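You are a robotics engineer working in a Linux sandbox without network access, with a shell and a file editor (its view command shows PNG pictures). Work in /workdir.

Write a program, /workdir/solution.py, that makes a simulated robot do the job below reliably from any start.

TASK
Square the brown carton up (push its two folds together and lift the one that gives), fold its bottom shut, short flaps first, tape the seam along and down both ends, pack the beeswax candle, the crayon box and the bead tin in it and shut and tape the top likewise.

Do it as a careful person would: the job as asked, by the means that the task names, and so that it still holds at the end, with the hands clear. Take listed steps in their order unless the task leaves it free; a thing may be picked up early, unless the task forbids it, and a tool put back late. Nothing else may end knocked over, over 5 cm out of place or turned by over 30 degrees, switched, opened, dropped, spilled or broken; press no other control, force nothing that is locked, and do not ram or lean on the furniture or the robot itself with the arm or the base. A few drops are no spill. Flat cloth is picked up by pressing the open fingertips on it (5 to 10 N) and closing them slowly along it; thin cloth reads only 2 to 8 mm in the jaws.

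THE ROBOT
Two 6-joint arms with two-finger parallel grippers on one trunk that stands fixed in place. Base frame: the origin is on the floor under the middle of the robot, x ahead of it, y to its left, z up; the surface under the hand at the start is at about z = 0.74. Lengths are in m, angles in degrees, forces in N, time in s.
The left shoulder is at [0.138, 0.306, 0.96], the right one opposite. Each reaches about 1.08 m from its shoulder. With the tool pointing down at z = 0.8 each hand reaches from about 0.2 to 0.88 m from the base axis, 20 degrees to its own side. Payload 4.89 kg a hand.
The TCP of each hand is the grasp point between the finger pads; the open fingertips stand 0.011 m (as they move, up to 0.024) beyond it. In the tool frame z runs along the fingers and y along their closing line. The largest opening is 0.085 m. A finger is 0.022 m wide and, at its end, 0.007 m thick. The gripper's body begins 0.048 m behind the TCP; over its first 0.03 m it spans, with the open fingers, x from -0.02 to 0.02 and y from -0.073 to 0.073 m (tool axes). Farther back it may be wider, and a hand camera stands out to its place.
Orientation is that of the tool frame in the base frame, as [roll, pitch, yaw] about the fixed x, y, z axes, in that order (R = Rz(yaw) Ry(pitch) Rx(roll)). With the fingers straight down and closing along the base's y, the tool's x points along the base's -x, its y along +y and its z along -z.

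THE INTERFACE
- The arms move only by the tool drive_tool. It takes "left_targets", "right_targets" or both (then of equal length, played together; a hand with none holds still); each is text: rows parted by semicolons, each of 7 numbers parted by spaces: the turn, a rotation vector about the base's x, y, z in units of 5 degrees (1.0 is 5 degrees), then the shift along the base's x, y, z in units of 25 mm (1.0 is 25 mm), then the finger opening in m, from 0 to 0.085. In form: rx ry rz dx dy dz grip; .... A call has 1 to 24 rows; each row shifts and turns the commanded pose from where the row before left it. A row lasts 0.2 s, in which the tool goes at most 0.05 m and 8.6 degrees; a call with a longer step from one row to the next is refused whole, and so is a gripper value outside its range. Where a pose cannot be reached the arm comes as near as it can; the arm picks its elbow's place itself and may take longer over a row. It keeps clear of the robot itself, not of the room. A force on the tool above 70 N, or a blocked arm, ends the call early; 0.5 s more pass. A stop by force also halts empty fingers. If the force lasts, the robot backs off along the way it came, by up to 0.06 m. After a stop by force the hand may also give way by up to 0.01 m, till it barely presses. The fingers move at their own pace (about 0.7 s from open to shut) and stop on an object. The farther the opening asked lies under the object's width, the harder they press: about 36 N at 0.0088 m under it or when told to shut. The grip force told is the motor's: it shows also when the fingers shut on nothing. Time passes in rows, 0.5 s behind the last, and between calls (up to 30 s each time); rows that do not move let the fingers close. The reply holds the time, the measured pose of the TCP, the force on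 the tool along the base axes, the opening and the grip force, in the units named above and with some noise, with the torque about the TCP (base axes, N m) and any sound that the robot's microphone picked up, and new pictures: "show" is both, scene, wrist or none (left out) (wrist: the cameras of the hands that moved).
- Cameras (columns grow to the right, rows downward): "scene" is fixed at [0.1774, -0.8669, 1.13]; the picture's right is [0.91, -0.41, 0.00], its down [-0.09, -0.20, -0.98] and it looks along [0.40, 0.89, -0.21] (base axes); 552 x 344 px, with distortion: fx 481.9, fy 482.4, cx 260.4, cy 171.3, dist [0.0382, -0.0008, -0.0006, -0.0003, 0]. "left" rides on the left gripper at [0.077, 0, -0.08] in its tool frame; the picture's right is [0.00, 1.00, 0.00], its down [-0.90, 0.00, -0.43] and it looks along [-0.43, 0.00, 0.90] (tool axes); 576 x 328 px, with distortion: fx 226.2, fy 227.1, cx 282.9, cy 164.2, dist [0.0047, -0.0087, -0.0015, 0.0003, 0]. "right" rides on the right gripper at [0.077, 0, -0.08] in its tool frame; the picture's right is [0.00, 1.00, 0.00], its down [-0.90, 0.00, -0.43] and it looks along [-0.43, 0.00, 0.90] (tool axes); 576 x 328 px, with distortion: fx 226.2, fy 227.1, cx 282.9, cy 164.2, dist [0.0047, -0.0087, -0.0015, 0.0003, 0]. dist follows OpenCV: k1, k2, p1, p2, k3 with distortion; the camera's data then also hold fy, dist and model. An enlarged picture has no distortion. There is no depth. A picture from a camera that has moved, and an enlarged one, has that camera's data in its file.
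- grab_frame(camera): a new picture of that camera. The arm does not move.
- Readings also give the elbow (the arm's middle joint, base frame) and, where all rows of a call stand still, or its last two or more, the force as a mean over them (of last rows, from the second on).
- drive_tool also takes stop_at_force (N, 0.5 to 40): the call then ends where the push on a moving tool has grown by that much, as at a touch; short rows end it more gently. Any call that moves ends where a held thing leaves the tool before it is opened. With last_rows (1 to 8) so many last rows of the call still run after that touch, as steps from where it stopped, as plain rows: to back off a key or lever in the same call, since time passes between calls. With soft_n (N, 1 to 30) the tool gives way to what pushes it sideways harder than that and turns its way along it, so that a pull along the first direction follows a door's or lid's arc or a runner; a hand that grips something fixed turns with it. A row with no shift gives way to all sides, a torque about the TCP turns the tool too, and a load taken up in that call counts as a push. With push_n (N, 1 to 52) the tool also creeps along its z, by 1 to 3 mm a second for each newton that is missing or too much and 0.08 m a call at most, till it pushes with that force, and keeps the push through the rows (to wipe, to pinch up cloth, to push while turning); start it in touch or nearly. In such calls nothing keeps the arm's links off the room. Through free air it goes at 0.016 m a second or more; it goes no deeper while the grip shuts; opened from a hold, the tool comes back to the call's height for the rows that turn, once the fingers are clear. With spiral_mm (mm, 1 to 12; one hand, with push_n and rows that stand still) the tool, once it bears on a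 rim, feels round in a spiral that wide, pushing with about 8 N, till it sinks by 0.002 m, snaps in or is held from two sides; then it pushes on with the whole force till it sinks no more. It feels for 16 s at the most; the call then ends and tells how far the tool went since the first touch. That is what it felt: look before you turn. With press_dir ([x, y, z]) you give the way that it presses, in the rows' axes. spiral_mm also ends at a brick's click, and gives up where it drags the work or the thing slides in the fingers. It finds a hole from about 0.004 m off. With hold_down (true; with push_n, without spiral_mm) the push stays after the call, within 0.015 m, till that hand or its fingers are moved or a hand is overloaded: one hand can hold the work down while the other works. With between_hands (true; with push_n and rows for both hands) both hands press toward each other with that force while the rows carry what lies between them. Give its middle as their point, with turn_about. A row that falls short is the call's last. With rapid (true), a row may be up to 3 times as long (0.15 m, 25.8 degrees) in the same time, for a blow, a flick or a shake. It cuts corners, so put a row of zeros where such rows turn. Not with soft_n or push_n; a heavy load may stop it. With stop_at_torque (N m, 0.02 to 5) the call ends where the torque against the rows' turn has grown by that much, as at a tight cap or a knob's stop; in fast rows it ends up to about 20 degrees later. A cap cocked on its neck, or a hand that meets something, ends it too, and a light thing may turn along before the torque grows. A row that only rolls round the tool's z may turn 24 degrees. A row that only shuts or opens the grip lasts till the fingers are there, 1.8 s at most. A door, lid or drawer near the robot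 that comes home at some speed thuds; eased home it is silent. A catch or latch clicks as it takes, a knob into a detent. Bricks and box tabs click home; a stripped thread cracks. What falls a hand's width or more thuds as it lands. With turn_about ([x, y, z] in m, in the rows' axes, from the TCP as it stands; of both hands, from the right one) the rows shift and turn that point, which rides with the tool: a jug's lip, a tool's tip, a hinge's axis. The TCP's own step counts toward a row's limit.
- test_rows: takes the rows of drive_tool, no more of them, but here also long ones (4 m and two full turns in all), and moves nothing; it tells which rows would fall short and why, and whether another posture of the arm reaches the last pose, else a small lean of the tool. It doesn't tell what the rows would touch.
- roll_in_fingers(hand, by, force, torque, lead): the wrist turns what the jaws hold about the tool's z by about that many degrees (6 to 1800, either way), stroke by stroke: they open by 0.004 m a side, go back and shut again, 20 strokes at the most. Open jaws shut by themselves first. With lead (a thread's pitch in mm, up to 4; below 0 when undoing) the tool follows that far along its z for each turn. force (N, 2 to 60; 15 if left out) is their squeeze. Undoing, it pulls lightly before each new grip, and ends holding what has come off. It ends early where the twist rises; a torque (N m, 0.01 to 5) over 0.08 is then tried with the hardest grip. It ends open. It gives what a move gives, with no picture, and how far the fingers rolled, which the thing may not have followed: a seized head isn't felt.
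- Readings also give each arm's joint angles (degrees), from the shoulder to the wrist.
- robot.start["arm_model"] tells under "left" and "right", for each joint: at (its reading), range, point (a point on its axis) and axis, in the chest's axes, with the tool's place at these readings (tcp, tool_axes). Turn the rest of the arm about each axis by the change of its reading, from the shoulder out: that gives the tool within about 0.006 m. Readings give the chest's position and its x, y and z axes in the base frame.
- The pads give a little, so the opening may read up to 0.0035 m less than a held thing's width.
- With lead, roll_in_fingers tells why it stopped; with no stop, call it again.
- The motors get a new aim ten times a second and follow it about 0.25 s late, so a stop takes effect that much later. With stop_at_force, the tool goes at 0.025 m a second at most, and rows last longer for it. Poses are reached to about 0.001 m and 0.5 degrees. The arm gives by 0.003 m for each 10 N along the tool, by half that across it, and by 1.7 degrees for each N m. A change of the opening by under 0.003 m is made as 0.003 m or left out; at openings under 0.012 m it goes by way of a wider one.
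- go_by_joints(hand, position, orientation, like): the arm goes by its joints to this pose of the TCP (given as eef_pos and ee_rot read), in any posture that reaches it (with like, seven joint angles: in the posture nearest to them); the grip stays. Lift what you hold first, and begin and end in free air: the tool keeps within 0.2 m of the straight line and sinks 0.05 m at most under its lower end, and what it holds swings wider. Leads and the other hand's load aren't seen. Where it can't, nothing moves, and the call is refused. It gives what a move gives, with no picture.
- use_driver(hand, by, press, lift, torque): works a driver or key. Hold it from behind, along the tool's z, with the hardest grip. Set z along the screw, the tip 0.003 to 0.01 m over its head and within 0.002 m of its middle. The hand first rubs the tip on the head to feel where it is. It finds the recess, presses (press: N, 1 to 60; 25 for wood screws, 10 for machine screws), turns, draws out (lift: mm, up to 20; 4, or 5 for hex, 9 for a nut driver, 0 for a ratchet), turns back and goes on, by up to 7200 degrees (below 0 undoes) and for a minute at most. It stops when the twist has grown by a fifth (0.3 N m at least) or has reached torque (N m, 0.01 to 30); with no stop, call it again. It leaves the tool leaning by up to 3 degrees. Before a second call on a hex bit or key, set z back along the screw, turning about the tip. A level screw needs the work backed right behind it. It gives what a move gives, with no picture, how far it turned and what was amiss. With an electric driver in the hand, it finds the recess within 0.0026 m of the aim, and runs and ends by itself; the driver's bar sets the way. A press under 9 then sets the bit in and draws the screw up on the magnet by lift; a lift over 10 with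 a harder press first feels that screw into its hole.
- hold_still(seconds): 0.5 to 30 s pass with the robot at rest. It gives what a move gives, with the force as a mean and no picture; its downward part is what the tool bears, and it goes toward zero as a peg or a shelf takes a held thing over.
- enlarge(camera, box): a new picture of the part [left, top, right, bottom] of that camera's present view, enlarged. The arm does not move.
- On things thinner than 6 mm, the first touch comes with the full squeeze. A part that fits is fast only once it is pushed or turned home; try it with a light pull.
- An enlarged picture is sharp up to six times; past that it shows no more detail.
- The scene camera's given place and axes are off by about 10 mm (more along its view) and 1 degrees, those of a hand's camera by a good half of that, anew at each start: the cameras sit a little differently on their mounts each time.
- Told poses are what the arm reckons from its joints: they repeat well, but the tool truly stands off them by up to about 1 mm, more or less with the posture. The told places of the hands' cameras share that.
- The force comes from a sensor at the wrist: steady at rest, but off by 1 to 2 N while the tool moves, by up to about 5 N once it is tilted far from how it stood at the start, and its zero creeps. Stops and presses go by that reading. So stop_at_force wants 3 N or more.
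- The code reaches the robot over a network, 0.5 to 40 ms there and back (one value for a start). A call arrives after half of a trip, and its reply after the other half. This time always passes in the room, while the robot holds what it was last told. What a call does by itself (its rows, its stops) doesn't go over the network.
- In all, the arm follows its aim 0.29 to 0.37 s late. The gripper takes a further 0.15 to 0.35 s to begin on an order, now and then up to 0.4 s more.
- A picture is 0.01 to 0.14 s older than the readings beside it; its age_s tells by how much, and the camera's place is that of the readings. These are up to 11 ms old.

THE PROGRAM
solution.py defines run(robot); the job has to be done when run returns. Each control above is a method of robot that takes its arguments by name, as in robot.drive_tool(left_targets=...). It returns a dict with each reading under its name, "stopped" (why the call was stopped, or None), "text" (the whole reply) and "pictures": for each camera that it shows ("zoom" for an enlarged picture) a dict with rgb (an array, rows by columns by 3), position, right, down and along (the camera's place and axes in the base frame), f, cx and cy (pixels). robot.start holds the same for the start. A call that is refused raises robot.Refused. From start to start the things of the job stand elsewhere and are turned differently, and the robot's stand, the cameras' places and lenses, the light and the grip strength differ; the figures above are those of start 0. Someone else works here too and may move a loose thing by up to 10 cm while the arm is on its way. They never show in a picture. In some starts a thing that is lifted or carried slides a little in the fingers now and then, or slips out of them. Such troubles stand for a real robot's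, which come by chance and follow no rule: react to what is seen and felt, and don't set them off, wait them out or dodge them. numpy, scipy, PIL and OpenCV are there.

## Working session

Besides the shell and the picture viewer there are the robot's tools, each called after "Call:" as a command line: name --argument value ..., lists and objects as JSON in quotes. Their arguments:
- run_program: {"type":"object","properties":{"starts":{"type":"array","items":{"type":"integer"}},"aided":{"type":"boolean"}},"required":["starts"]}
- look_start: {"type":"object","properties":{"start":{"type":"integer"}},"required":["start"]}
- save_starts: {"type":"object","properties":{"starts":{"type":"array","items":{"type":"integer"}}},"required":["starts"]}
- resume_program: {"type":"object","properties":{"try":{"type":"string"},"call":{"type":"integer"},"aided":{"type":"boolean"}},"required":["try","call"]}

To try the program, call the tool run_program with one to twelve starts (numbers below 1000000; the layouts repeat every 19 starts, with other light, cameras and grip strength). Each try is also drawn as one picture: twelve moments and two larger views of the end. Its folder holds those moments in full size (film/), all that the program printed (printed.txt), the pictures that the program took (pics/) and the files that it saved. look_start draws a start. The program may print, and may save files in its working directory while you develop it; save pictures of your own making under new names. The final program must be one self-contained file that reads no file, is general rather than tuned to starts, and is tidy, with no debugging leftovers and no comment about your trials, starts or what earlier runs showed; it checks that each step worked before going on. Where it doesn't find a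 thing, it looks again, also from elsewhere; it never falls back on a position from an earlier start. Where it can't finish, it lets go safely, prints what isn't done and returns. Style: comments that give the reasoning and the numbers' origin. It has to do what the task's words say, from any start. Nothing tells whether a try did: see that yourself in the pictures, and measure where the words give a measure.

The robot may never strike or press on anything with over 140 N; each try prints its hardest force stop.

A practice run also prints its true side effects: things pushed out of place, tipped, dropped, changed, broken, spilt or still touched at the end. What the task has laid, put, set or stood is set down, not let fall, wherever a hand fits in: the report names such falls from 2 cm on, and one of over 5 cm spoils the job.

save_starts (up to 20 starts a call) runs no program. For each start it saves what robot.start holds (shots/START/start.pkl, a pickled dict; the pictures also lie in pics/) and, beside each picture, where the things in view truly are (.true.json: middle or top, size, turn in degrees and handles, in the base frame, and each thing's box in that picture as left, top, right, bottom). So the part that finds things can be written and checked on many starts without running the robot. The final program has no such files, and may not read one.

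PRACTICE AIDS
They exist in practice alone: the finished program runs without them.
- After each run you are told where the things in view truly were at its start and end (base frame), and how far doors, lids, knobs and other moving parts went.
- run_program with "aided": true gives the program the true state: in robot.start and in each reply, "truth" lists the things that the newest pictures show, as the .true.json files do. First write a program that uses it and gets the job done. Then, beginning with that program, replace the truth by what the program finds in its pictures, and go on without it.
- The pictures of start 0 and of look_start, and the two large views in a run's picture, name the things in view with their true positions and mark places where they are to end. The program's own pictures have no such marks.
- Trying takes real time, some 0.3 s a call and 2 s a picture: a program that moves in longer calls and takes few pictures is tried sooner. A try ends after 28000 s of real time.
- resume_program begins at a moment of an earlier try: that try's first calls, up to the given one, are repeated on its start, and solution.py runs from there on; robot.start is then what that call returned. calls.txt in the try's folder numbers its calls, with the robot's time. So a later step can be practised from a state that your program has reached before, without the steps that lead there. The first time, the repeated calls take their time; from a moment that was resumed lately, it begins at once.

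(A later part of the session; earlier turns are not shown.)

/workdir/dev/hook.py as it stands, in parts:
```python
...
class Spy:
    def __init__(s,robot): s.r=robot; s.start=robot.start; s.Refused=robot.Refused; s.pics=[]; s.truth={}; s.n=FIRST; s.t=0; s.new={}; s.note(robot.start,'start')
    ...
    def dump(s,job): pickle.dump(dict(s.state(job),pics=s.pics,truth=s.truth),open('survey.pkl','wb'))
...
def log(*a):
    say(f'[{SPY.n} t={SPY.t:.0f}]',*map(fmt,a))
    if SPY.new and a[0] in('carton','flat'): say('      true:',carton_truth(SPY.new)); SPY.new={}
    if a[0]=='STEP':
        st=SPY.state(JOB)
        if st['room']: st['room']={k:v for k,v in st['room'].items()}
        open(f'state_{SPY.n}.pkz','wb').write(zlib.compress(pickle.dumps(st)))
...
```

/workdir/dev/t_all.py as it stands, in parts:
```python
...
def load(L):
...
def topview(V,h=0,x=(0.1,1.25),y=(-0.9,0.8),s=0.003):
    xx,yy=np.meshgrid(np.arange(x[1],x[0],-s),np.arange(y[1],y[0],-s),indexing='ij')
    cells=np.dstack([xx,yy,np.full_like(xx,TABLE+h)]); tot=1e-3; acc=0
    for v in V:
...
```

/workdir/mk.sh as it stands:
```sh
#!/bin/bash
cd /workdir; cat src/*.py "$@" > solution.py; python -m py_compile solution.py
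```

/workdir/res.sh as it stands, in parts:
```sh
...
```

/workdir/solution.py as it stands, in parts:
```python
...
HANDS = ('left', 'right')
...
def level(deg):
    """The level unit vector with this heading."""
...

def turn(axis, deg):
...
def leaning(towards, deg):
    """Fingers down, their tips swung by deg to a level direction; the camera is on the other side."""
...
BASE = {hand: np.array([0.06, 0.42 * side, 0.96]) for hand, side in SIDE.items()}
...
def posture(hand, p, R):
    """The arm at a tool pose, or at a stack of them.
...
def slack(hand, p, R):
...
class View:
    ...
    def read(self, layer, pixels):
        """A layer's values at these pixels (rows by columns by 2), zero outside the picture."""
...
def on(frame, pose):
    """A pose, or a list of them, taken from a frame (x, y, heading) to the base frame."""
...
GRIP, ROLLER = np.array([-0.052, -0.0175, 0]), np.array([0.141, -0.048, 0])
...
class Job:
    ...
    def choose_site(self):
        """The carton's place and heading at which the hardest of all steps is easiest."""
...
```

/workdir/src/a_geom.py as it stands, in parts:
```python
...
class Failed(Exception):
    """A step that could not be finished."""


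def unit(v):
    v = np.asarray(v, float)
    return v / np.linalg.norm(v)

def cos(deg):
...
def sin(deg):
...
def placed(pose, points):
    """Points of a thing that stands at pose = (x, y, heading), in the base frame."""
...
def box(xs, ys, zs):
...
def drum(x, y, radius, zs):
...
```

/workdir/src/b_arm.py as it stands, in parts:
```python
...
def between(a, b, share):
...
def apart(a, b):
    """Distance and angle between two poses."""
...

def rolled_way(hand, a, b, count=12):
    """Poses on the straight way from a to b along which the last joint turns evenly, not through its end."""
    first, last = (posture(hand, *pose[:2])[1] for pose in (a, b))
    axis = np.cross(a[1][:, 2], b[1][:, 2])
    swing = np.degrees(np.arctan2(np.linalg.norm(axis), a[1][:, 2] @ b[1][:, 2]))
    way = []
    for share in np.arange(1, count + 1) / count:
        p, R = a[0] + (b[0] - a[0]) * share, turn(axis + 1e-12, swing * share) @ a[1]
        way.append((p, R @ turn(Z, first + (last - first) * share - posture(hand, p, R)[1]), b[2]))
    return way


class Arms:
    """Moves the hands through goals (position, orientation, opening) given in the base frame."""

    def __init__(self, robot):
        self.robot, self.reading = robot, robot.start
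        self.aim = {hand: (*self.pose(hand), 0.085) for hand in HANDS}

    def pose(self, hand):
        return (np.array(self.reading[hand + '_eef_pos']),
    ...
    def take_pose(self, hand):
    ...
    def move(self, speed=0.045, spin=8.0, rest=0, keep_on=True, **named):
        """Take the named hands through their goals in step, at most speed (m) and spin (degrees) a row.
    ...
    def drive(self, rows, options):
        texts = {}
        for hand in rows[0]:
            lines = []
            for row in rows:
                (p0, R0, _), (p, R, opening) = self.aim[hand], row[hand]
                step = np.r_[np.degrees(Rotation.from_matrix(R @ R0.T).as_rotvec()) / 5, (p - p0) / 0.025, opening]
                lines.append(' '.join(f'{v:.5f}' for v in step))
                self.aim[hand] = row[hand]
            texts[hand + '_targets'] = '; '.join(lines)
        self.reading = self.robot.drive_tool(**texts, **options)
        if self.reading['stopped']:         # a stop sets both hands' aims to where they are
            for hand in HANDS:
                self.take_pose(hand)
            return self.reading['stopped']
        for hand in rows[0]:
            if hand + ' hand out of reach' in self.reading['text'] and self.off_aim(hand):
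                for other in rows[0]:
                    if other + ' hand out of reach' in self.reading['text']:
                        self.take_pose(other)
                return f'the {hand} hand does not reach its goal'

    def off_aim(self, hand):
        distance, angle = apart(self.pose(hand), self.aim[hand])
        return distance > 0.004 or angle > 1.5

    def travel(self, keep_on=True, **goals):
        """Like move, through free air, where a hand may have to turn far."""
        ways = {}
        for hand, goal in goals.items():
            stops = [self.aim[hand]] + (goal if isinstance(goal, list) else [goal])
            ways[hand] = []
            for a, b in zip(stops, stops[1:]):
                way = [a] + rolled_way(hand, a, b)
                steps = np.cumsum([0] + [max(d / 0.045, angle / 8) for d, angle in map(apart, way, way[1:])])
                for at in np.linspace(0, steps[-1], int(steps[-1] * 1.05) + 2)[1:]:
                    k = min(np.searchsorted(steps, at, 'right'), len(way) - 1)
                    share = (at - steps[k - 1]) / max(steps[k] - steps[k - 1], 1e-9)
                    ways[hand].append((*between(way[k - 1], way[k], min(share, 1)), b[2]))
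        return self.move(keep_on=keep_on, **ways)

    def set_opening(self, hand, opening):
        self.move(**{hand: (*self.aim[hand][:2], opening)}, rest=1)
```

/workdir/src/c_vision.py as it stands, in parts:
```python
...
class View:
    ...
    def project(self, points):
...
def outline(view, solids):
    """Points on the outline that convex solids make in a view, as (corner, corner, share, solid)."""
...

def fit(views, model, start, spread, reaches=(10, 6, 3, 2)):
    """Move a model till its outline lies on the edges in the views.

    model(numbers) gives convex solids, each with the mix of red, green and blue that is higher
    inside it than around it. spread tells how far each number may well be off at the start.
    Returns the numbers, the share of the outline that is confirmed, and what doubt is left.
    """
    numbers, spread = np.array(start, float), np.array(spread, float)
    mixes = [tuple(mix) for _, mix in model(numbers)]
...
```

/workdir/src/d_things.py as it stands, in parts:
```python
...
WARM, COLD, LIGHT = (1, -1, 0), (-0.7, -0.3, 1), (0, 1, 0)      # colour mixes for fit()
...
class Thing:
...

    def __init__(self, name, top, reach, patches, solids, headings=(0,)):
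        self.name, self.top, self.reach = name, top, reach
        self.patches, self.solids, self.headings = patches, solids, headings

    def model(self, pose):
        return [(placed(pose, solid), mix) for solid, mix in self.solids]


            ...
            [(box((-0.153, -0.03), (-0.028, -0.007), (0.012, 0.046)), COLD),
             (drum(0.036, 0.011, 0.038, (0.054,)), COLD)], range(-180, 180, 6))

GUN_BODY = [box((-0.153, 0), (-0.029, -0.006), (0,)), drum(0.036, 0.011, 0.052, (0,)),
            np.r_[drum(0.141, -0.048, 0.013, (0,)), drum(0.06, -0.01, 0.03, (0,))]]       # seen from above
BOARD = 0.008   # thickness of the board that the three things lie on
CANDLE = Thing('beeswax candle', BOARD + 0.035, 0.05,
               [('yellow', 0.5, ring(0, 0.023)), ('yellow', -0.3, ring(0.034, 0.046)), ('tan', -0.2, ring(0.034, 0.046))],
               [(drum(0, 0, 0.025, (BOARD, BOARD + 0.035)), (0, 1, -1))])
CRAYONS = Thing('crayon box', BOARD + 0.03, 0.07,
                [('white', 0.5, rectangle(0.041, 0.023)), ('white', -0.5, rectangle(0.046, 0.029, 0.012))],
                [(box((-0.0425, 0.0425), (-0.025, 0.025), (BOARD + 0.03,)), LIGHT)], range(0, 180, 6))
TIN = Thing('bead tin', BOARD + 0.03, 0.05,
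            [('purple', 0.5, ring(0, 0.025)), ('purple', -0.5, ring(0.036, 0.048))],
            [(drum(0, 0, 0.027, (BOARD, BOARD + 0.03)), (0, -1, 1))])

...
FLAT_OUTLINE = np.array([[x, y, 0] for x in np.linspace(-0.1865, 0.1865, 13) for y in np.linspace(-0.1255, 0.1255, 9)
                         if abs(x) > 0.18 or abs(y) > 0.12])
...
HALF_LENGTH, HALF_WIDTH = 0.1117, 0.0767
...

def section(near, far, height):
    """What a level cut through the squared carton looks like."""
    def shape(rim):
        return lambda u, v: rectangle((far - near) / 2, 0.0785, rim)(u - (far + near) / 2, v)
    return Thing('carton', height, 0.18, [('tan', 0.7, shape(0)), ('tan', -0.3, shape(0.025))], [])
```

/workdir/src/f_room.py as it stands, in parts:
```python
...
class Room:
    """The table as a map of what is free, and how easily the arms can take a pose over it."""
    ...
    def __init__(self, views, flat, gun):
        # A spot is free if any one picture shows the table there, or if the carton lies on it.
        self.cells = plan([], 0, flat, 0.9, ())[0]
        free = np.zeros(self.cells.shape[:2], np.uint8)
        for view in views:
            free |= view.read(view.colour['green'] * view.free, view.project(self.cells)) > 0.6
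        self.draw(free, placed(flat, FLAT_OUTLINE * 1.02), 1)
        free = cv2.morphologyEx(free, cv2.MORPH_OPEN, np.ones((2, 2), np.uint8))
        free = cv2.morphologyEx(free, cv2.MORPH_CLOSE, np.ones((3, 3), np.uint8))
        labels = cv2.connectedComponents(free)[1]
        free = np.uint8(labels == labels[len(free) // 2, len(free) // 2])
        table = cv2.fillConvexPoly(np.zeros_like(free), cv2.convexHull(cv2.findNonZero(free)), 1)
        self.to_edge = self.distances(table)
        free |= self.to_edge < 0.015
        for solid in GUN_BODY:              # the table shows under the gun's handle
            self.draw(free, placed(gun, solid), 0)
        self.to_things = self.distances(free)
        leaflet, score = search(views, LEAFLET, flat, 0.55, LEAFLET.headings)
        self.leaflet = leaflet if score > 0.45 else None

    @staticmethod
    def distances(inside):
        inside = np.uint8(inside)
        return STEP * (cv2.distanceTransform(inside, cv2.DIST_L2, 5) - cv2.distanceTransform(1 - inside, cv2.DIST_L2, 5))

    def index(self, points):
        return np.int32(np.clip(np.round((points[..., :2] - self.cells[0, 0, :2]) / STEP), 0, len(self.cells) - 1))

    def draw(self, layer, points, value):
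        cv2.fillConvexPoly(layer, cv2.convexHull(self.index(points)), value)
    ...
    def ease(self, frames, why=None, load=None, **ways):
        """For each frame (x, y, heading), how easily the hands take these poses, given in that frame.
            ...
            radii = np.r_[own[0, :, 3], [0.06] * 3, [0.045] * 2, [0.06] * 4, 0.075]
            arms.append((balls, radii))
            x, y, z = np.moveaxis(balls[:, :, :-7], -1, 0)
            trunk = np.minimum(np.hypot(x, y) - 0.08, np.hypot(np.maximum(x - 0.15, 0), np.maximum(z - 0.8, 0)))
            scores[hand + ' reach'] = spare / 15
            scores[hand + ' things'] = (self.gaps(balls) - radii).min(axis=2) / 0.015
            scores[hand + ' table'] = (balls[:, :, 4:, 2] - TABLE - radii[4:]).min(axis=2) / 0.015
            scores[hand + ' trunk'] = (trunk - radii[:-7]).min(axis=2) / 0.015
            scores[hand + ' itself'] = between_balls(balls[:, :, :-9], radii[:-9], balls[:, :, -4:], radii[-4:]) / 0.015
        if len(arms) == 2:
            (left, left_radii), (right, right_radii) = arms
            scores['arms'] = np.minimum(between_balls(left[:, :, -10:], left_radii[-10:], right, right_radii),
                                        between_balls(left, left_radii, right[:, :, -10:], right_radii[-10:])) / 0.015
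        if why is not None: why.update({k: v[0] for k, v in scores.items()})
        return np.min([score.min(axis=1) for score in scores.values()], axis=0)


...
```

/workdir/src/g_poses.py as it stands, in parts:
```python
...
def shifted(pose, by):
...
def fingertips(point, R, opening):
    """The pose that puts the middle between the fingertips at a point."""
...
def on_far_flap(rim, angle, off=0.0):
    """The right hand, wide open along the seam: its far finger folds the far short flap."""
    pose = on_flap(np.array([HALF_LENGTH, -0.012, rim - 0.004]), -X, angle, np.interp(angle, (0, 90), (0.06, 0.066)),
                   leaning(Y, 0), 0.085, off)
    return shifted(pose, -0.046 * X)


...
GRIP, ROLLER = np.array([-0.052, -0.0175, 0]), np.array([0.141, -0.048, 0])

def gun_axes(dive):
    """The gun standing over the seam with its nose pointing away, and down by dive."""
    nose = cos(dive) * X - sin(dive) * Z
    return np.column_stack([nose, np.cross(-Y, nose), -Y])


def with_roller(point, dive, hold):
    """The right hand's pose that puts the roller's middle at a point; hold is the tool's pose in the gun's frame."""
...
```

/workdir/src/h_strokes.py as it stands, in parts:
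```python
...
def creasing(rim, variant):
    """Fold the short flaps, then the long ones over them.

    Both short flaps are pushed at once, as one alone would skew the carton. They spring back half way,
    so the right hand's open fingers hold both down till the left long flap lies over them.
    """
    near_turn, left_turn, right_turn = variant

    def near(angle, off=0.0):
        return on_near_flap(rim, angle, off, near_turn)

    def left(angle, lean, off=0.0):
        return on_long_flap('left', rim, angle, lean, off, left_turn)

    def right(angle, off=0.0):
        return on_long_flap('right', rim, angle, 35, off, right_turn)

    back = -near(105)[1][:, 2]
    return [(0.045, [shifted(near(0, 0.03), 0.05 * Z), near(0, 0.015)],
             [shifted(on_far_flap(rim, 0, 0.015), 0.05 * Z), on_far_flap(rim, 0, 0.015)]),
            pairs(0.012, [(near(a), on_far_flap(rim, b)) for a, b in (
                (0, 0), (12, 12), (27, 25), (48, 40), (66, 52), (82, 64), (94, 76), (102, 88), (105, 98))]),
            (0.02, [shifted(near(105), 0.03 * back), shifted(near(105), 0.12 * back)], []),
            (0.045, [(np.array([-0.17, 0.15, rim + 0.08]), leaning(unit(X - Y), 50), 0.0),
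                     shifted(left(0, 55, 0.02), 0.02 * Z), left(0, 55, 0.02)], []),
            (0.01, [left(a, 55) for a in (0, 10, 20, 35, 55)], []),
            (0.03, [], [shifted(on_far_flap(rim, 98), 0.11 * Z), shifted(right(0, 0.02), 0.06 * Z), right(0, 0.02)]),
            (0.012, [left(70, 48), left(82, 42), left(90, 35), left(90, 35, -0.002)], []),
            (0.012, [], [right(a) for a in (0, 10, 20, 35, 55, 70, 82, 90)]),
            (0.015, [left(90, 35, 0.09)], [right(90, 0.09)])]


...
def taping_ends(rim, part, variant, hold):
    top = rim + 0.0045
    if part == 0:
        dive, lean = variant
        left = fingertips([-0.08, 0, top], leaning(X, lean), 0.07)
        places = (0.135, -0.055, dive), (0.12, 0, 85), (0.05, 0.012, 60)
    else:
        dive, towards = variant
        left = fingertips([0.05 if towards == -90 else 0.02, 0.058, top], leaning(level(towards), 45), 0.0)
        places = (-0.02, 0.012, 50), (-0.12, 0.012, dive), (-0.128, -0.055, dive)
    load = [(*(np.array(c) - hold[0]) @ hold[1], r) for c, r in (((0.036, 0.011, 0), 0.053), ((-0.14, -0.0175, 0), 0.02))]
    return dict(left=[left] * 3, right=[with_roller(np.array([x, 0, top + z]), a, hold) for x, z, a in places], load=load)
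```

View /workdir/m.png

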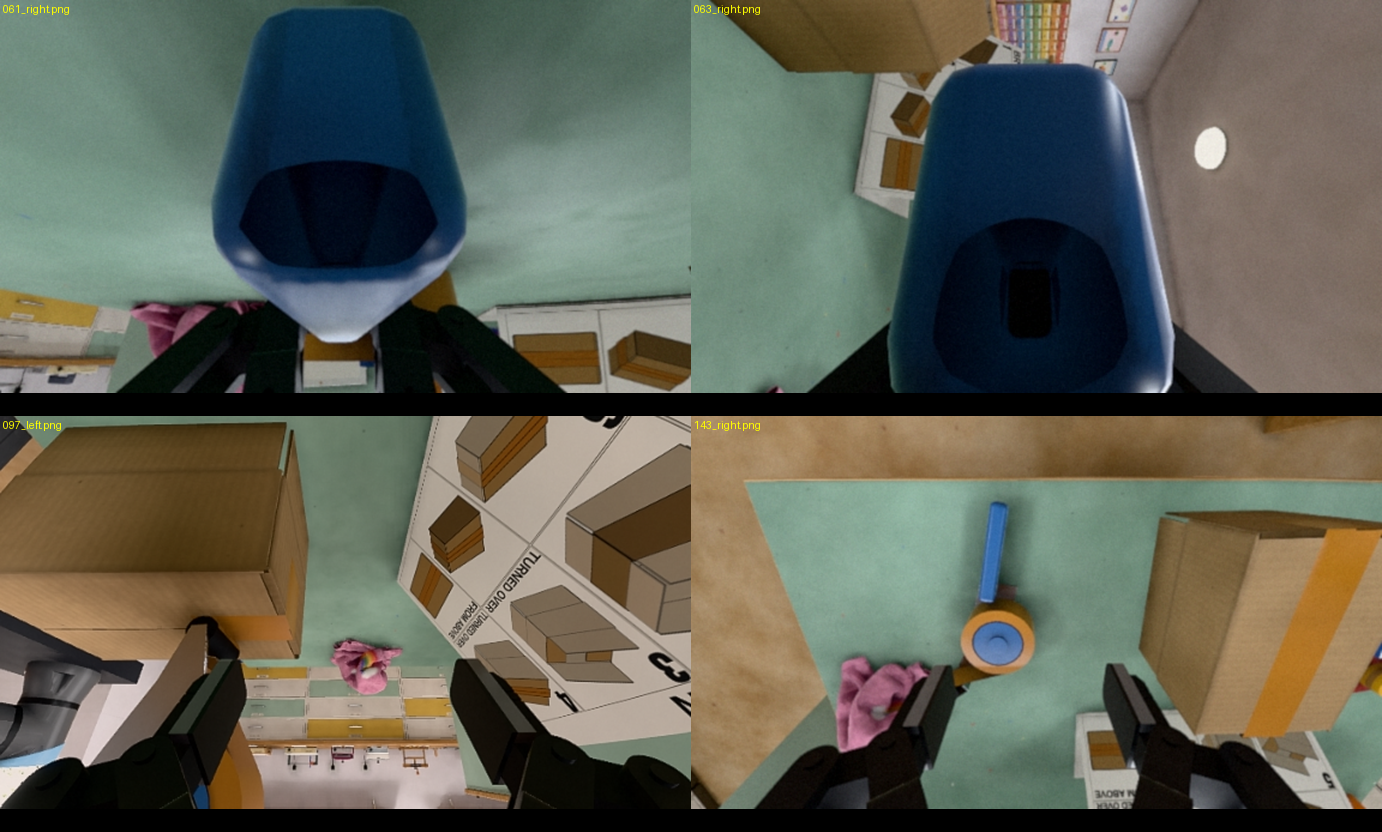

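```bash
cd /workdir && sed -i "s/balls\[:, :, -4:\], radii\[-4:\]) \/ 0.015/balls[:, :, -4:], radii[-4:] + 0.02) \/ 0.015/" src/f_room.py && ./mk.sh && cat > /tmp/t3.py <<'EOF'
import sys; sys.path.insert(0,'/workdir')
import solution as S
from solution import *
import pickle,glob,json
np.set_printoptions(precision=2,suppress=True,linewidth=200)
RO=pickle.load(open('/workdir/dev/rooms.pkl','rb')); S.log=lambda *a:0
sites={}
for L in range(19):
    j=Job.__new__(Job); j.room=Room.__new__(Room); j.room.__dict__.update(RO[L][0]); T=RO[L][1]; j.flat=T['flat carton']; site=sites[L]=j.choose_site()
    if L==0: print(T.keys())
    o=f'{L} site {site} '
    g=T['tape gun']; o+='gun %.1f %.0f |'%(j.room.ease(g,right=[(GRIP+0.09*Z,leaning(X,35),0.05)])[0],slack('right',*on(g,(GRIP+0.029*Z,leaning(X,35),0))[:2]))
    for name,x,face,opts in (('beeswax candle',0.078,0,((20,0),(28,0),(35,0))),('crayon box',0,None,((0,0),(12,0.03),(24,0.03))),('bead tin',-0.078,180,((20,0),(28,0),(35,0)))):
        p=T[name]; best=[]
        for hand in HANDS:
          for lean,off in opts:
            G=lambda z:(np.array([off,0,z]),leaning(X,lean),0.06)
            hs=np.arange(-180,180,15) if face is not None else p[2]+np.array([0,180])
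            fr=np.array([[p[0],p[1],h] for h in hs])
            e=np.minimum(j.room.ease(fr,**{hand:[G(0.1),G(0.25)]}),[slack(hand,*on(f,G(0.036))[:2])/15 for f in fr])
            sl=[site+[*(x*level(site[2])[:2]),f] for f in ([face] if face is not None else [0,180])]
            e2=j.room.ease(np.array(sl),**{hand:[G(0.035),G(0.25)]}).max()
            best.append((min(e.max(),e2,1),-lean,hand,e.max(),e2))
        b=max(best); o+=f' {b[2][0]}{-b[1]} {b[3]:.1f},{b[4]:.1f} |'
    print(o)
pickle.dump(sites,open('/workdir/dev/sites.pkl','wb'))
EOF
python /tmp/t3.py
```

```text
dict_keys(['flat carton', 'tape gun', 'bead tin', 'beeswax candle', 'crayon box'])
0 site [0.64 0.09 0.  ] gun 0.8 71 | l20 1.2,4.9 | l0 1.2,4.7 | l20 1.2,0.6 |
1 site [0.6  0.12 0.  ] gun 0.9 61 | l20 1.2,4.9 | l0 1.2,5.5 | l20 1.2,0.5 |
2 site [  0.63   0.06 -10.  ] gun 0.8 51 | l20 1.2,4.9 | l0 1.2,4.7 | r20 1.2,2.0 |
3 site [0.59 0.1  0.  ] gun 0.8 56 | l20 1.2,4.9 | l0 1.2,5.4 | l20 1.2,0.6 |
4 site [0.64 0.06 0.  ] gun 0.8 56 | r20 1.2,3.9 | l0 1.2,4.6 | l20 1.2,0.8 |
5 site [  0.65   0.04 -10.  ] gun 0.8 52 | l20 1.2,4.6 | l0 1.2,4.3 | l20 1.2,0.2 |
6 site [0.55 0.15 0.  ] gun 0.7 26 | l20 1.2,4.9 | l0 1.2,5.7 | r20 1.2,1.9 |
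7 site [0.6  0.08 0.  ] gun 0.8 45 | l20 1.2,4.9 | l0 1.2,5.2 | r35 1.3,1.2 |
8 site [ 0.66 -0.34  0.  ] gun -0.7 -8 | r20 1.2,4.8 | r12 1.2,5.6 | r20 1.2,-0.2 |
9 site [0.68 0.06 0.  ] gun 0.8 71 | l20 1.2,4.3 | l0 1.2,4.1 | l20 1.2,0.7 |
10 site [0.62 0.06 0.  ] gun 0.8 68 | l20 1.2,4.9 | l0 1.2,4.8 | r35 1.3,1.0 |
11 site [  0.6   0.1 -10. ] gun 0.8 44 | l20 1.2,4.9 | l0 1.2,5.3 | l20 1.2,0.0 |
12 site [0.54 0.05 0.  ] gun 0.8 38 | l20 1.2,4.9 | l0 1.2,5.5 | r20 1.2,1.5 |
13 site [ 0.74 -0.11  0.  ] gun 0.7 34 | l35 0.8,2.7 | l24 -2.2,2.8 | l20 -1.1,0.3 |
14 site [0.63 0.08 0.  ] gun 0.8 61 | l20 1.2,4.9 | l0 1.2,4.8 | r35 1.3,1.1 |
15 site [  0.59   0.09 -10.  ] gun 0.7 46 | r20 1.2,4.0 | l0 1.2,5.3 | r35 1.3,1.8 |
16 site [0.57 0.17 0.  ] gun 0.7 52 | l20 1.2,4.9 | l0 1.2,5.7 | r35 1.3,1.6 |
17 site [0.63 0.12 0.  ] gun 0.8 72 | l20 1.2,4.9 | l0 1.2,5.1 | l20 1.2,0.5 |
18 site [  0.64   0.1  -10.  ] gun 0.7 58 | l20 1.2,4.9 | l0 1.2,4.9 | r20 1.2,2.2 |
```

```bash
cd /workdir && cat > /tmp/t4.py <<'EOF'
import sys; sys.path.insert(0,'/workdir')
import solution as S
from solution import *
import pickle,glob,json
np.set_printoptions(precision=3,suppress=True,linewidth=200)
RO=pickle.load(open('/workdir/dev/rooms.pkl','rb')); sites=pickle.load(open('/workdir/dev/sites.pkl','rb'))
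def room(L):
    r=Room.__new__(Room); r.__dict__.update(RO[L][0]); return r
r=room(8); g=RO[8][1]['tape gun']; print(RO[8][1])
import inspect
for phi in (0,10,20,25,30,35):
  for tilt in (0,-10,10):
    P=on(g,(GRIP+0.029*Z,turn(X,tilt)@leaning(X,phi),0)); why={}; r.ease(g,why,right=[(GRIP+0.09*Z,turn(X,tilt)@leaning(X,phi),0.05)])
    s,roll,b=posture('right',*P[:2]); print(phi,tilt,'%.0f %.0f'%(s,roll),b[0],np.hypot(*(b[0]-BASE['right'])[:2]),{k:round(float(v[0]),1) for k,v in why.items()})
r=room(13); T=RO[13][1]; print(T,r.leaflet)
for name in ('beeswax candle','crayon box','bead tin'):
    p=T[name]
    for hand in HANDS:
        o=[]
        for lean in (0,12,24,30,35,45):
            hs=np.arange(-180,180,10) if name!='crayon box' else p[2]+np.array([0,180])
            off=0.03 if name=='crayon box' else 0
            o.append([round(max(slack(hand,*on([p[0],p[1],h],(np.array([off,0,z]),leaning(X,lean),0))[:2]) for h in hs)) for z in (0.036,0.1)])
        print(name,hand,o)
EOF
python /tmp/t4.py; python - <<'EOF'
import sys; sys.path.insert(0,'/workdir/dev'); import os; os.chdir('/workdir')
exec(open('dev/t_all.py').read().split("if __name__")[0])
Image.fromarray(np.hstack([topview(load(L)[1]) for L in (8,13)])).save('m.png')
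EOF
```

```text
{'flat carton': array([   0.575,   -0.424, -133.927]), 'tape gun': array([  0.432,  -0.63 , -48.538]), 'bead tin': array([ 0.935, -0.095,  0.   ]), 'beeswax candle': array([ 0.84 , -0.235,  0.   ]), 'crayon box': array([  0.89 ,  -0.165, 144.   ])}
0 0 27 -2 [ 0.384 -0.603  1.011] 0.3720601189918287 {'right reach': 2.2, 'right things': 0.7, 'right table': 9.7, 'right trunk': 12.8, 'right itself': 10.7}
0 -10 32 5 [ 0.416 -0.575  1.007] 0.38786161910217165 {'right reach': 2.5, 'right things': 0.5, 'right table': 9.6, 'right trunk': 13.4, 'right itself': 11.8}
0 10 24 -9 [ 0.353 -0.631  1.007] 0.36048948677064563 {'right reach': 2.0, 'right things': 0.4, 'right table': 9.6, 'right trunk': 12.2, 'right itself': 9.7}
10 0 14 -2 [ 0.356 -0.571  1.007] 0.33264013556192074 {'right reach': 1.3, 'right things': 0.8, 'right table': 9.7, 'right trunk': 11.8, 'right itself': 9.8}
10 -10 20 4 [ 0.387 -0.544  1.004] 0.349926442926813 {'right reach': 1.6, 'right things': 0.3, 'right table': 9.6, 'right trunk': 12.4, 'right itself': 10.9}
10 10 10 -8 [ 0.325 -0.599  1.004] 0.3198057964174335 {'right reach': 1.0, 'right things': 0.5, 'right table': 9.6, 'right trunk': 11.2, 'right itself': 8.6}
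20 0 3 -2 [ 0.329 -0.541  0.996] 0.2951046397961056 {'right reach': 0.4, 'right things': 0.6, 'right table': 8.6, 'right trunk': 10.7, 'right itself': 8.1}
20 -10 9 2 [ 0.359 -0.515  0.993] 0.31348111783978533 {'right reach': 0.8, 'right things': 0.3, 'right table': 8.5, 'right trunk': 11.1, 'right itself': 9.0}
20 10 -2 -8 [ 0.3   -0.567  0.993] 0.28110812869237256 {'right reach': 0.1, 'right things': 0.5, 'right table': 8.5, 'right trunk': 10.2, 'right itself': 7.4}
25 0 -2 -3 [ 0.316 -0.526  0.988] 0.27745751013255143 {'right reach': 0.0, 'right things': 0.6, 'right table': 7.9, 'right trunk': 9.8, 'right itself': 6.3}
25 -10 4 1 [ 0.345 -0.501  0.985] 0.2961681531748954 {'right reach': 0.4, 'right things': 0.4, 'right table': 7.9, 'right trunk': 9.9, 'right itself': 7.3}
25 10 -7 -7 [ 0.288 -0.551  0.985] 0.2629653922337132 {'right reach': -0.3, 'right things': 0.5, 'right table': 7.9, 'right trunk': 9.7, 'right itself': 5.6}
30 0 -5 -3 [ 0.304 -0.512  0.979] 0.2607637615885427 {'right reach': -0.4, 'right things': 0.6, 'right table': 7.2, 'right trunk': 8.6, 'right itself': 4.4}
30 -10 1 0 [ 0.331 -0.488  0.975] 0.2796283195837101 {'right reach': 0.0, 'right things': 0.4, 'right table': 7.2, 'right trunk': 8.6, 'right itself': 5.5}
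30 10 -11 -6 [ 0.277 -0.536  0.975] 0.24587062170910898 {'right reach': -0.7, 'right things': 0.5, 'right table': 7.2, 'right trunk': 8.6, 'right itself': 3.5}
35 0 -8 -3 [ 0.292 -0.499  0.967] 0.24516345036716342 {'right reach': -0.7, 'right things': 0.7, 'right table': 6.5, 'right trunk': 7.4, 'right itself': 2.2}
35 -10 -1 -1 [ 0.318 -0.476  0.964] 0.26396933356760144 {'right reach': -0.3, 'right things': 0.4, 'right table': 6.5, 'right trunk': 7.3, 'right itself': 3.5}
35 10 -13 -5 [ 0.266 -0.522  0.964] 0.23000071054092464 {'right reach': -1.1, 'right things': 0.6, 'right table': 6.5, 'right trunk': 7.4, 'right itself': 1.0}
{'flat carton': array([   0.747,   -0.149, -123.281]), 'tape gun': array([  0.545,  -0.357, -46.226]), 'bead tin': array([1.025, 0.21 , 0.   ]), 'beeswax candle': array([1.  , 0.04, 0.  ]), 'crayon box': array([  1.02 ,   0.125, 174.   ])} [  1.072  -0.214 -56.   ]
beeswax candle left [[-56, -60], [-30, -33], [-1, -6], [16, 15], [23, 23], [31, 33]]
beeswax candle right [[-75, -78], [-47, -50], [-25, -26], [-16, -16], [-7, -4], [15, 17]]
crayon box left [[-36, -39], [-41, -43], [-20, -21], [-11, -11], [8, 9], [20, 22]]
crayon box right [[-94, -97], [-99, -101], [-79, -80], [-71, -71], [-66, -65], [-58, -57]]
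bead tin left [[-42, -46], [-17, -19], [21, 20], [29, 29], [34, 34], [40, 42]]
bead tin right [[-138, -142], [-108, -110], [-83, -84], [-73, -73], [-66, -65], [-56, -54]]
```

View /workdir/m.png

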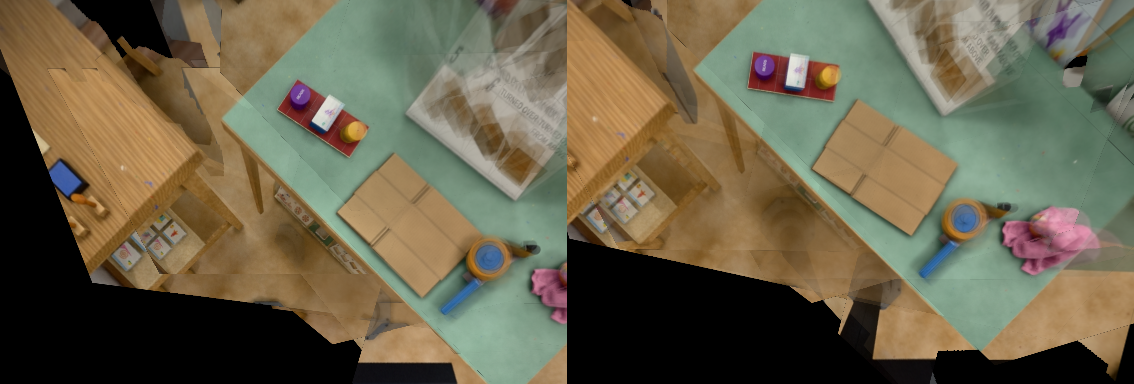

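```bash
cd /workdir
python - <<'EOF'
import re
def sub(f,a,b,n=1):
    s=open(f).read(); assert a in s,(f,a); open(f,'w').write(s.replace(a,b,n))
sub('src/a_geom.py','''    """A step that could not be finished."""
''','''    """A step that could not be finished."""


class OutOfReach(Failed):
    """A hand that has fallen short of its goal."""
''')
s=open('src/b_arm.py').read()
a=s.index("        if self.reading['stopped']:  "); 
s=s[:a]+'''        if self.reading['stopped']:         # a stop sets both hands' aims to where they are
            for hand in HANDS:
                self.take_pose(hand)
            return self.reading['stopped']
        short = [hand for hand in rows[0] if hand + ' hand out of reach' in self.reading['text'] and self.off_aim(hand)]
        for hand in short:
            self.take_pose(hand)
        if short:
            raise OutOfReach(f'the {short[0]} hand does not reach its goal')

    def off_aim(self, hand):
        distance, angle = apart(self.pose(hand), self.aim[hand])
        return distance > 0.004 or angle > 1.5

    def travel(self, keep_on=True, **goals):
        """Take the hands through free air, where they may have to turn far.

        An arm that gives way to the other one falls short, and goes on from there.
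        """
        for attempts_left in (2, 1, 0):
            try:
                return self.move(keep_on=keep_on, **{hand: even_way(hand, self.aim[hand], goals[hand]) for hand in goals})
            except OutOfReach:
                if not attempts_left:
                    raise

    def set_opening(self, hand, opening):
        self.move(**{hand: (*self.aim[hand][:2], opening)}, rest=1)

    def rise(self, hand, by, speed=0.03, **options):
        """Go straight up, or as far up as the arm reaches."""
        p, R, opening = self.aim[hand]
        by = max(np.linspace(by, 0, 12), key=lambda h: min(slack(hand, p + h * Z, R), 4))
        return self.move(speed, **{hand: (p + by * Z, R, opening)}, **options)
'''
a=s.index('def rolled_way'); b=s.index('class Arms')
s=s[:a]+'''def even_way(hand, a, b):
    """Rows on the straight way from a to b along which the last joint turns evenly, not through its end."""
    first, last = (posture(hand, *pose[:2])[1] for pose in (a, b))
    axis = np.cross(a[1][:, 2], b[1][:, 2])
    swing = np.degrees(np.arctan2(np.linalg.norm(axis), a[1][:, 2] @ b[1][:, 2]))
    way = [a]
    for share in np.arange(1, 13) / 12:
        p, R = a[0] + (b[0] - a[0]) * share, turn(axis + 1e-12, swing * share) @ a[1]
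        way.append((p, R @ turn(Z, first + (last - first) * share - posture(hand, p, R)[1])))
    steps = np.cumsum([0] + [max(d / 0.045, angle / 8, 1e-6) for d, angle in map(apart, way, way[1:])])
    marks = np.interp(np.linspace(0, steps[-1], int(steps[-1] * 1.05) + 2)[1:-1], steps, range(13))
    return [(*between(way[int(m)], way[int(m) + 1], m % 1), b[2]) for m in marks] + [b]


'''+s[b:]
open('src/b_arm.py','w').write(s)

# vision: sweep
s=open('src/c_vision.py').read()
s=s.replace('''def fit(views, model''','''def sweep(views, model, numbers, radius):
    """The numbers with that place and heading at which a model's outline best parts tan from other colours."""
    solids, middle = [s for s, _ in model(numbers)], np.array([*numbers[:2], 0])
    offsets = np.arange(-radius, radius + 0.005, 0.01)
    moves = box(offsets, offsets, range(-30, 31, 6))
    turns = Rotation.from_euler('z', moves[:, 2:], degrees=True).as_matrix()
    points, score = np.concatenate(solids) - middle, -np.linalg.norm(moves * [1, 1, 0.002], axis=1)
    for view in views:
        a, b, share, _, _, outward = (column[::3] for column in outline(view, solids))
        if len(a):
            edge = points[a] * (1 - share) + points[b] * share
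            pixels = view.project(np.einsum('fij,nj->fni', turns, edge) + (middle + moves * [1, 1, 0])[:, None])
            inside, outside = (view.read(view.colour['tan'], pixels + side * outward) for side in (-6, 6))
            score = score + ((inside - outside) * view.read(view.free, pixels + 6 * outward)).sum(axis=1)
    return np.r_[numbers[:3] + moves[score.argmax()], numbers[3:]]


def fit(views, model''')
open('src/c_vision.py','w').write(s)

s=open('src/d_things.py').read()
a=s.index('def section(')
s=s[:a].rstrip()+'\n'
s=s.replace('''    def __init__(self, name, top, reach, patches, solids, headings=(0,)):
        self.name, self.top, self.reach = name, top, reach
        self.patches, self.solids, self.headings = patches, solids, headings

    def model(self, pose):
        return [(placed(pose, solid), mix) for solid, mix in self.solids]
''','''    def __init__(self, name, top, reach, patches, solids, headings=(0,), width=None):
        self.name, self.top, self.reach, self.width = name, top, reach, width
        self.patches, self.solids, self.headings = patches, solids, headings

    def model(self, pose):
        """A fourth number of the pose, if there is one, is the height that the thing stands on."""
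        return [(placed(pose, solid + sum(pose[3:]) * Z), mix) for solid, mix in self.solids]
''')
s=s.replace("(drum(0.036, 0.011, 0.038, (0.054,)), COLD)], range(-180, 180, 6))","(drum(0.036, 0.011, 0.038, (0.054,)), COLD)], range(-180, 180, 6), width=0.022)")
s=s.replace("(BOARD, BOARD + 0.035)), (0, 1, -1))])","(0, 0.035)), (0, 1, -1))], width=0.05)")
s=s.replace("(BOARD + 0.03,)), LIGHT)], range(0, 180, 6))","(0.03,)), LIGHT)], range(0, 180, 6), width=0.05)")
s=s.replace("(BOARD, BOARD + 0.03)), (0, -1, 1))])","(0, 0.03)), (0, -1, 1))], width=0.054)\nGOODS = CANDLE, CRAYONS, TIN")
open('src/d_things.py','w').write(s)

s=open('src/f_room.py').read()
s=s.replace('''        self.draw(free, placed(flat, FLAT_OUTLINE * 1.02), 1)
''','''        self.draw(free, placed(flat, FLAT_OUTLINE * 1.02), 1)
        for solid in GUN_BODY:
            self.draw(free, placed(gun, (solid[:, None] + drum(0, 0, 0.015, (0,))).reshape(-1, 3)), 1)
''').replace("or if the carton lies on it.","or if the carton or the gun lies on it.")
s=s.replace('''        free |= self.to_edge < 0.015
        for solid in GUN_BODY:              # the table shows under the gun's handle
            self.draw(free, placed(gun, solid), 0)
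        self.to_things = self.distances(free)
''','''        self.free = free | (self.to_edge < 0.015)
        self.mark_gun(gun)
''')
s=s.replace('''    @staticmethod
    def distances''','''    def mark_gun(self, pose):
        """Enter where the gun lies; None takes it off the map."""
        free = self.free.copy()
        for solid in GUN_BODY if pose is not None else ():
            self.draw(free, placed(pose, solid), 0)
        self.to_things = self.distances(free)

    @staticmethod
    def distances''')
open('src/f_room.py','w').write(s)

s=open('src/g_poses.py').read()
s=s.replace("np.array([HALF_LENGTH, -0.012, rim - 0.004])","np.array([HALF_LENGTH, -0.018, rim - 0.004])")
s=s.replace('''def gun_axes(dive):''','''def at_gun(lean):
    """The hand at the handle of the lying gun, in the gun's frame."""
    return GRIP + 0.029 * Z, leaning(X, lean), 0.05


def at_goods(lean, off=0.0):
    """The hand at one of the goods, in its frame; the fingertips stay 7 mm over what it stands on."""
    return np.array([off, 0, 0.028]), leaning(X, lean), 0.075


def gun_axes(dive):''')
s+='''

def on_seam(x, z, facing, dive, hold, force):
    """The roller pressed on the carton at (x, z), where its face looks away from the robot (0), up (90) or back (180).

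    Arm and grip give 0.4 mm a newton along the gun, and 1.5 mm across it.
    """
    normal, lever = cos(facing) * X + sin(facing) * Z, unit(gun_axes(dive) @ (ROLLER - hold[0]))
    give = 0.0015 * normal - 0.0011 * lever * (lever @ normal)
    return with_roller(np.array([x, 0, z]) + 0.012 * normal - force * give, dive, hold)


def on_both_flaps(top, lean):
    """The left hand with a finger on each long flap, at the near end."""
    return fingertips([-0.08, 0, top + 0.011 * sin(lean)], leaning(X, lean), 0.07)


def beside_seam(top, towards):
    """The left hand, shut, on the left long flap and clear of the gun's track."""
    return fingertips([0.05 if towards == -90 else 0.02, 0.058, top + 0.011 * sin(45)], leaning(level(towards), 45), 0.0)
'''
open('src/g_poses.py','w').write(s)

s=open('src/h_strokes.py').read()
s=s.replace('''(0.02, [shifted(near(105), 0.03 * back), shifted(near(105), 0.12 * back)], []),
            (0.045, [(np.array([-0.17, 0.15, rim + 0.08]), leaning(unit(X - Y), 50), 0.0),''','''(0.02, [shifted(near(105), 0.06 * back), shifted(near(105), 0.06 * back + 0.06 * Z)], []),
            (0.045, [(np.array([-0.15, 0.15, rim + 0.11]), leaning(unit(X - Y), 50), 0.0),''')
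s=s.replace('''            (0.01, [left(a, 55) for a in (0, 10, 20, 35, 55)], []),
            (0.03, [], [shifted(on_far_flap(rim, 98), 0.11 * Z), shifted(right(0, 0.02), 0.06 * Z), right(0, 0.02)]),
            (0.012, [left(70, 48), left(82, 42), left(90, 35), left(90, 35, -0.002)], []),
            (0.012, [], [right(a) for a in (0, 10, 20, 35, 55, 70, 82, 90)]),
''','''            (0.01, [left(a, 55) for a in (0, 10, 20, 35, 55, 68)] + [left(78, 50)], []),
            (0.03, [], [shifted(on_far_flap(rim, 98), 0.12 * Z), shifted(right(0, 0.02), 0.07 * Z), right(0, 0.02)]),
            (0.012, [left(84, 42), left(90, 35), left(90, 35, -0.004)], []),
            (0.012, [], [right(a) for a in (0, 10, 20, 35, 55, 70, 82, 90)] + [right(90, -0.004)]),
''')
s=s.replace('''so the right hand's open fingers hold both down till the left long flap lies over them.
''','''so the right hand's open fingers hold both down till the left long flap lies well over them:
    a push on a flap that is still steep would throw the light carton aside.
''')
s=s.replace('''        left = fingertips([-0.08, 0, top], leaning(X, lean), 0.07)
''','''        left = on_both_flaps(top, lean)
''').replace('''        left = fingertips([0.05 if towards == -90 else 0.02, 0.058, top], leaning(level(towards), 45), 0.0)
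''','''        left = beside_seam(top, towards)
''')
s+='''

# Where the goods go along the carton, the fingers' lean there, and how far off its middle each is held.
# The leans keep the gripper's camera and body off the end flaps; the goods stand 8 mm apart.
SLOTS = {CANDLE: (0.078, 20, 0.0), CRAYONS: (-0.06, -15, 0.03), TIN: (0.0165, 0, 0.0)}
'''
open('src/h_strokes.py','w').write(s)
EOF
cat > /tmp/t3.py <<'EOF'
import sys; sys.path.insert(0,'/workdir')
import solution as S
from solution import *
import pickle,glob,json
np.set_printoptions(precision=2,suppress=True,linewidth=200)
RO=pickle.load(open('/workdir/dev/rooms.pkl','rb')); S.log=lambda *a:0
sites=pickle.load(open('/workdir/dev/sites.pkl','rb'))
for L in range(19):
    j=Job.__new__(Job); j.room=Room.__new__(Room); j.room.__dict__.update(RO[L][0]); T=RO[L][1]; site=sites[L]
    o=f'{L} '
    for t,(x,lean,off) in SLOTS.items():
        p=T[t.name]
        for hand in HANDS:
            G=lambda z:shifted(at_goods(lean,off),z*Z)
            hs=np.arange(-180,180,15) if t is not CRAYONS else p[2]+np.array([0,180])
            fr=np.array([[p[0],p[1],h] for h in hs])
            e=np.minimum(j.room.ease(fr,**{hand:[G(0.1),G(0.22)]}),[slack(hand,*on(f,G(0.008))[:2])/15 for f in fr])
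            e2=j.room.ease(site,**{hand:[shifted(G(z),x*X) for z in (0.01,0.22)]})[0]
            o+=f' {hand[0]} {e.max():.1f},{e2:.1f}'
        o+=' |'
    print(o)
EOF
./mk.sh; python /tmp/t3.py
```

```text
0  l 3.3,5.0 r -2.4,3.4 | l 3.3,4.2 r -6.2,2.5 | l 3.3,4.6 r -11.4,2.9 |
1  l 3.3,5.1 r -3.3,3.7 | l 3.3,5.0 r -6.3,2.8 | l 3.3,5.3 r -11.6,3.2 |
2  l 3.3,5.0 r -2.9,3.8 | l 3.3,4.1 r -1.5,3.1 | l 3.3,4.5 r -1.1,3.4 |
3  l 3.3,5.1 r -2.9,4.0 | l 3.3,4.9 r -5.6,3.2 | l 2.5,5.2 r -10.6,3.5 |
4  l 3.3,4.9 r 2.8,3.9 | l 3.3,4.1 r -3.0,3.0 | l 3.3,4.4 r -6.7,3.4 |
5  l 3.3,4.6 r -0.8,4.0 | l 3.3,3.7 r -3.2,3.2 | l 3.3,4.1 r -7.9,3.5 |
6  l 3.3,5.1 r -3.9,3.8 | l 3.3,5.4 r -2.7,3.0 | l 2.4,5.7 r -1.8,3.3 |
7  l 3.3,5.1 r -5.0,4.1 | l 3.3,4.8 r -3.5,3.3 | l 3.3,5.1 r -4.6,3.6 |
8  l -2.2,-3.1 r 3.3,4.6 | l -1.8,-4.4 r 2.5,5.1 | l -5.2,-3.9 r -2.3,5.4 |
9  l 3.3,4.4 r -6.3,3.3 | l 3.3,3.5 r -4.9,2.3 | l 3.3,3.9 r -6.0,2.8 |
10  l 3.3,5.0 r -2.6,4.0 | l 3.3,4.3 r -1.6,3.2 | l 3.3,4.6 r -4.3,3.5 |
11  l 3.3,5.1 r -4.6,4.0 | l 3.3,4.8 r -3.3,3.3 | l 3.3,5.2 r -5.6,3.5 |
12  l 3.3,5.1 r -1.4,4.9 | l 3.3,5.1 r 0.1,4.2 | l 3.3,5.4 r -2.8,4.5 |
13  l -2.0,1.5 r -3.1,4.0 | l -1.5,-1.0 r -5.5,3.0 | l -4.2,0.4 r -10.6,3.4 |
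14  l 3.3,5.1 r -6.0,3.7 | l 3.3,4.3 r -4.6,2.8 | l 3.3,4.6 r -4.3,3.2 |
15  l 3.3,5.1 r 3.3,4.0 | l 3.3,4.8 r 0.7,3.4 | l 3.3,5.1 r -4.3,3.6 |
16  l 3.3,5.1 r -7.0,3.4 | l 3.3,5.5 r -6.0,2.6 | l 3.3,5.7 r -4.5,2.9 |
17  l 3.3,5.1 r 0.6,3.3 | l 3.3,4.6 r -4.7,2.4 | l 3.3,4.9 r -9.1,2.8 |
18  l 3.3,5.1 r -2.6,3.3 | l 3.3,4.3 r -1.3,2.5 | l 3.3,4.7 r -1.1,2.9 |
```

```bash
cd /workdir && grep -A1 -E "grip|above|down" runs/031_start14/printed.txt | cut -c1-190 | head -30; python - <<'EOF'
import json
T=json.load(open('/workdir/shots/0/pics/000_left.true.json')) if 0 else None
import glob; print(glob.glob('/workdir/shots/0/pics/*'))
EOF
```

```text
[4 t=229.8] grip beeswax candle |l p=0.8026,0.4243,0.7757 e=0.6,0.3,-0.3 a=0.3 F=-0.4,-0.5,1.0 w=49.3 |r p=0.5803,-0.2500,1.0497 e=0.4,0.1,-0.3 a=0.1 F=0.2,-1.1,0.5 w=70.3
17.7
[5 t=233.7] above |l p=0.7188,0.0642,0.9942 e=-0.2,0.5,-1.3 a=0.2 F=-0.1,-0.1,-0.2 w=49.3 |r p=0.5803,-0.2498,1.0496 e=0.4,0.3,-0.4 a=0.1 F=0.0,-1.0,0.2 w=70.3
{'name': 'beeswax candle', 'centre': [0.719, 0.064, 0.984], 'size': [0.05, 0.05, 0.035], 'yaw': 101.0, 'tilt': 0, 'foot_top_z': [0.967, 1.002]}
--
[10 t=239.8] down |l p=0.7194,0.0640,0.7751 e=0.0,0.0,0.0 a=0.0 F=-0.3,0.0,1.2 w=49.3 |r p=0.5804,-0.2497,1.0496 e=0.0,0.0,0.0 a=0.0 F=0.6,-1.5,0.3 w=70.3
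[11 t=241.2] open |l p=0.7193,0.0640,0.7751 e=-0.1,0.0,0.0 a=0.1 F=-0.3,0.2,0.9 w=58.4 |r p=0.5804,-0.2497,1.0496 e=0.0,0.0,0.0 a=0.0 F=0.7,-0.9,0.4 w=70.3
--
[16 t=250.7] grip crayon box |l p=0.7217,0.3779,0.7762 e=-0.0,0.3,0.2 a=0.2 F=-0.2,1.3,0.4 w=49.7 |r p=0.5803,-0.2497,1.0496 e=-0.1,0.0,0.0 a=0.0 F=0.2,-0.5,0.6 w=70.3
12.8
[17 t=254.8] above |l p=0.6102,0.0596,0.9962 e=-0.8,-0.4,0.7 a=0.1 F=0.3,1.1,-0.7 w=49.7 |r p=0.5802,-0.2498,1.0497 e=-0.2,-0.1,0.1 a=0.0 F=0.5,-0.4,0.8 w=70.3
{'name': 'crayon box', 'centre': [0.58, 0.058, 0.983], 'size': [0.085, 0.05, 0.03], 'yaw': -178.0, 'tilt': 0, 'foot_top_z': [0.968, 0.998]}
--
[22 t=261.0] down |l p=0.6108,0.0598,0.7754 e=0.0,0.0,0.0 a=0.0 F=0.2,0.9,1.0 w=49.7 |r p=0.5804,-0.2497,1.0496 e=0.0,0.0,0.0 a=0.0 F=0.9,-0.4,0.8 w=70.3
[23 t=262.5] open |l p=0.6108,0.0598,0.7754 e=0.0,0.0,0.0 a=0.0 F=0.3,0.9,0.2 w=58.1 |r p=0.5804,-0.2497,1.0496 e=0.0,0.0,0.0 a=0.0 F=0.4,-0.4,0.0 w=70.3
--
[28 t=271.2] grip bead tin |l p=0.6295,0.3900,0.7754 e=-0.5,0.0,-0.6 a=0.2 F=0.2,-0.3,0.7 w=52.8 |r p=0.5801,-0.2496,1.0496 e=-0.3,0.1,0.0 a=0.0 F=0.2,-1.1,0.2 w=70.3
17.6
[29 t=274.8] above |l p=0.6573,0.0608,0.9929 e=-0.2,-0.8,-0.6 a=0.2 F=0.3,0.2,-0.5 w=53.2 |r p=0.5800,-0.2496,1.0497 e=-0.4,0.1,0.1 a=0.0 F=0.6,-0.5,-0.5 w=70.3
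{'name': 'bead tin', 'centre': [0.658, 0.061, 0.968], 'size': [0.054, 0.054, 0.03], 'yaw': 100.0, 'tilt': 2, 'foot_top_z': [0.952, 0.984]}
--
[34 t=280.2] down |l p=0.6573,0.0620,0.7870 e=0.0,0.0,0.0 a=0.0 F=0.1,-0.4,0.3 w=53.2 |r p=0.5801,-0.2495,1.0496 e=0.0,0.0,0.0 a=0.0 F=0.4,-0.6,-0.2 w=70.3
[35 t=281.6] open |l p=0.6573,0.0620,0.7870 e=0.0,0.0,0.0 a=0.0 F=0.0,0.0,0.3 w=62.3 |r p=0.5801,-0.2495,1.0496 e=0.0,0.0,0.0 a=0.0 F=0.4,-0.6,-0.1 w=70.3
['/workdir/shots/0/pics/000_scene.png', '/workdir/shots/0/pics/000_left.json', '/workdir/shots/0/pics/000_left.png', '/workdir/shots/0/pics/000_scene.json', '/workdir/shots/0/pics/000_scene.true.json', '/workdir/shots/0/pics/000_right.true.json', '/workdir/shots/0/pics/000_right.png', '/workdir/shots/0/pics/000_left.true.json', '/workdir/shots/0/pics/000_right.json']
```

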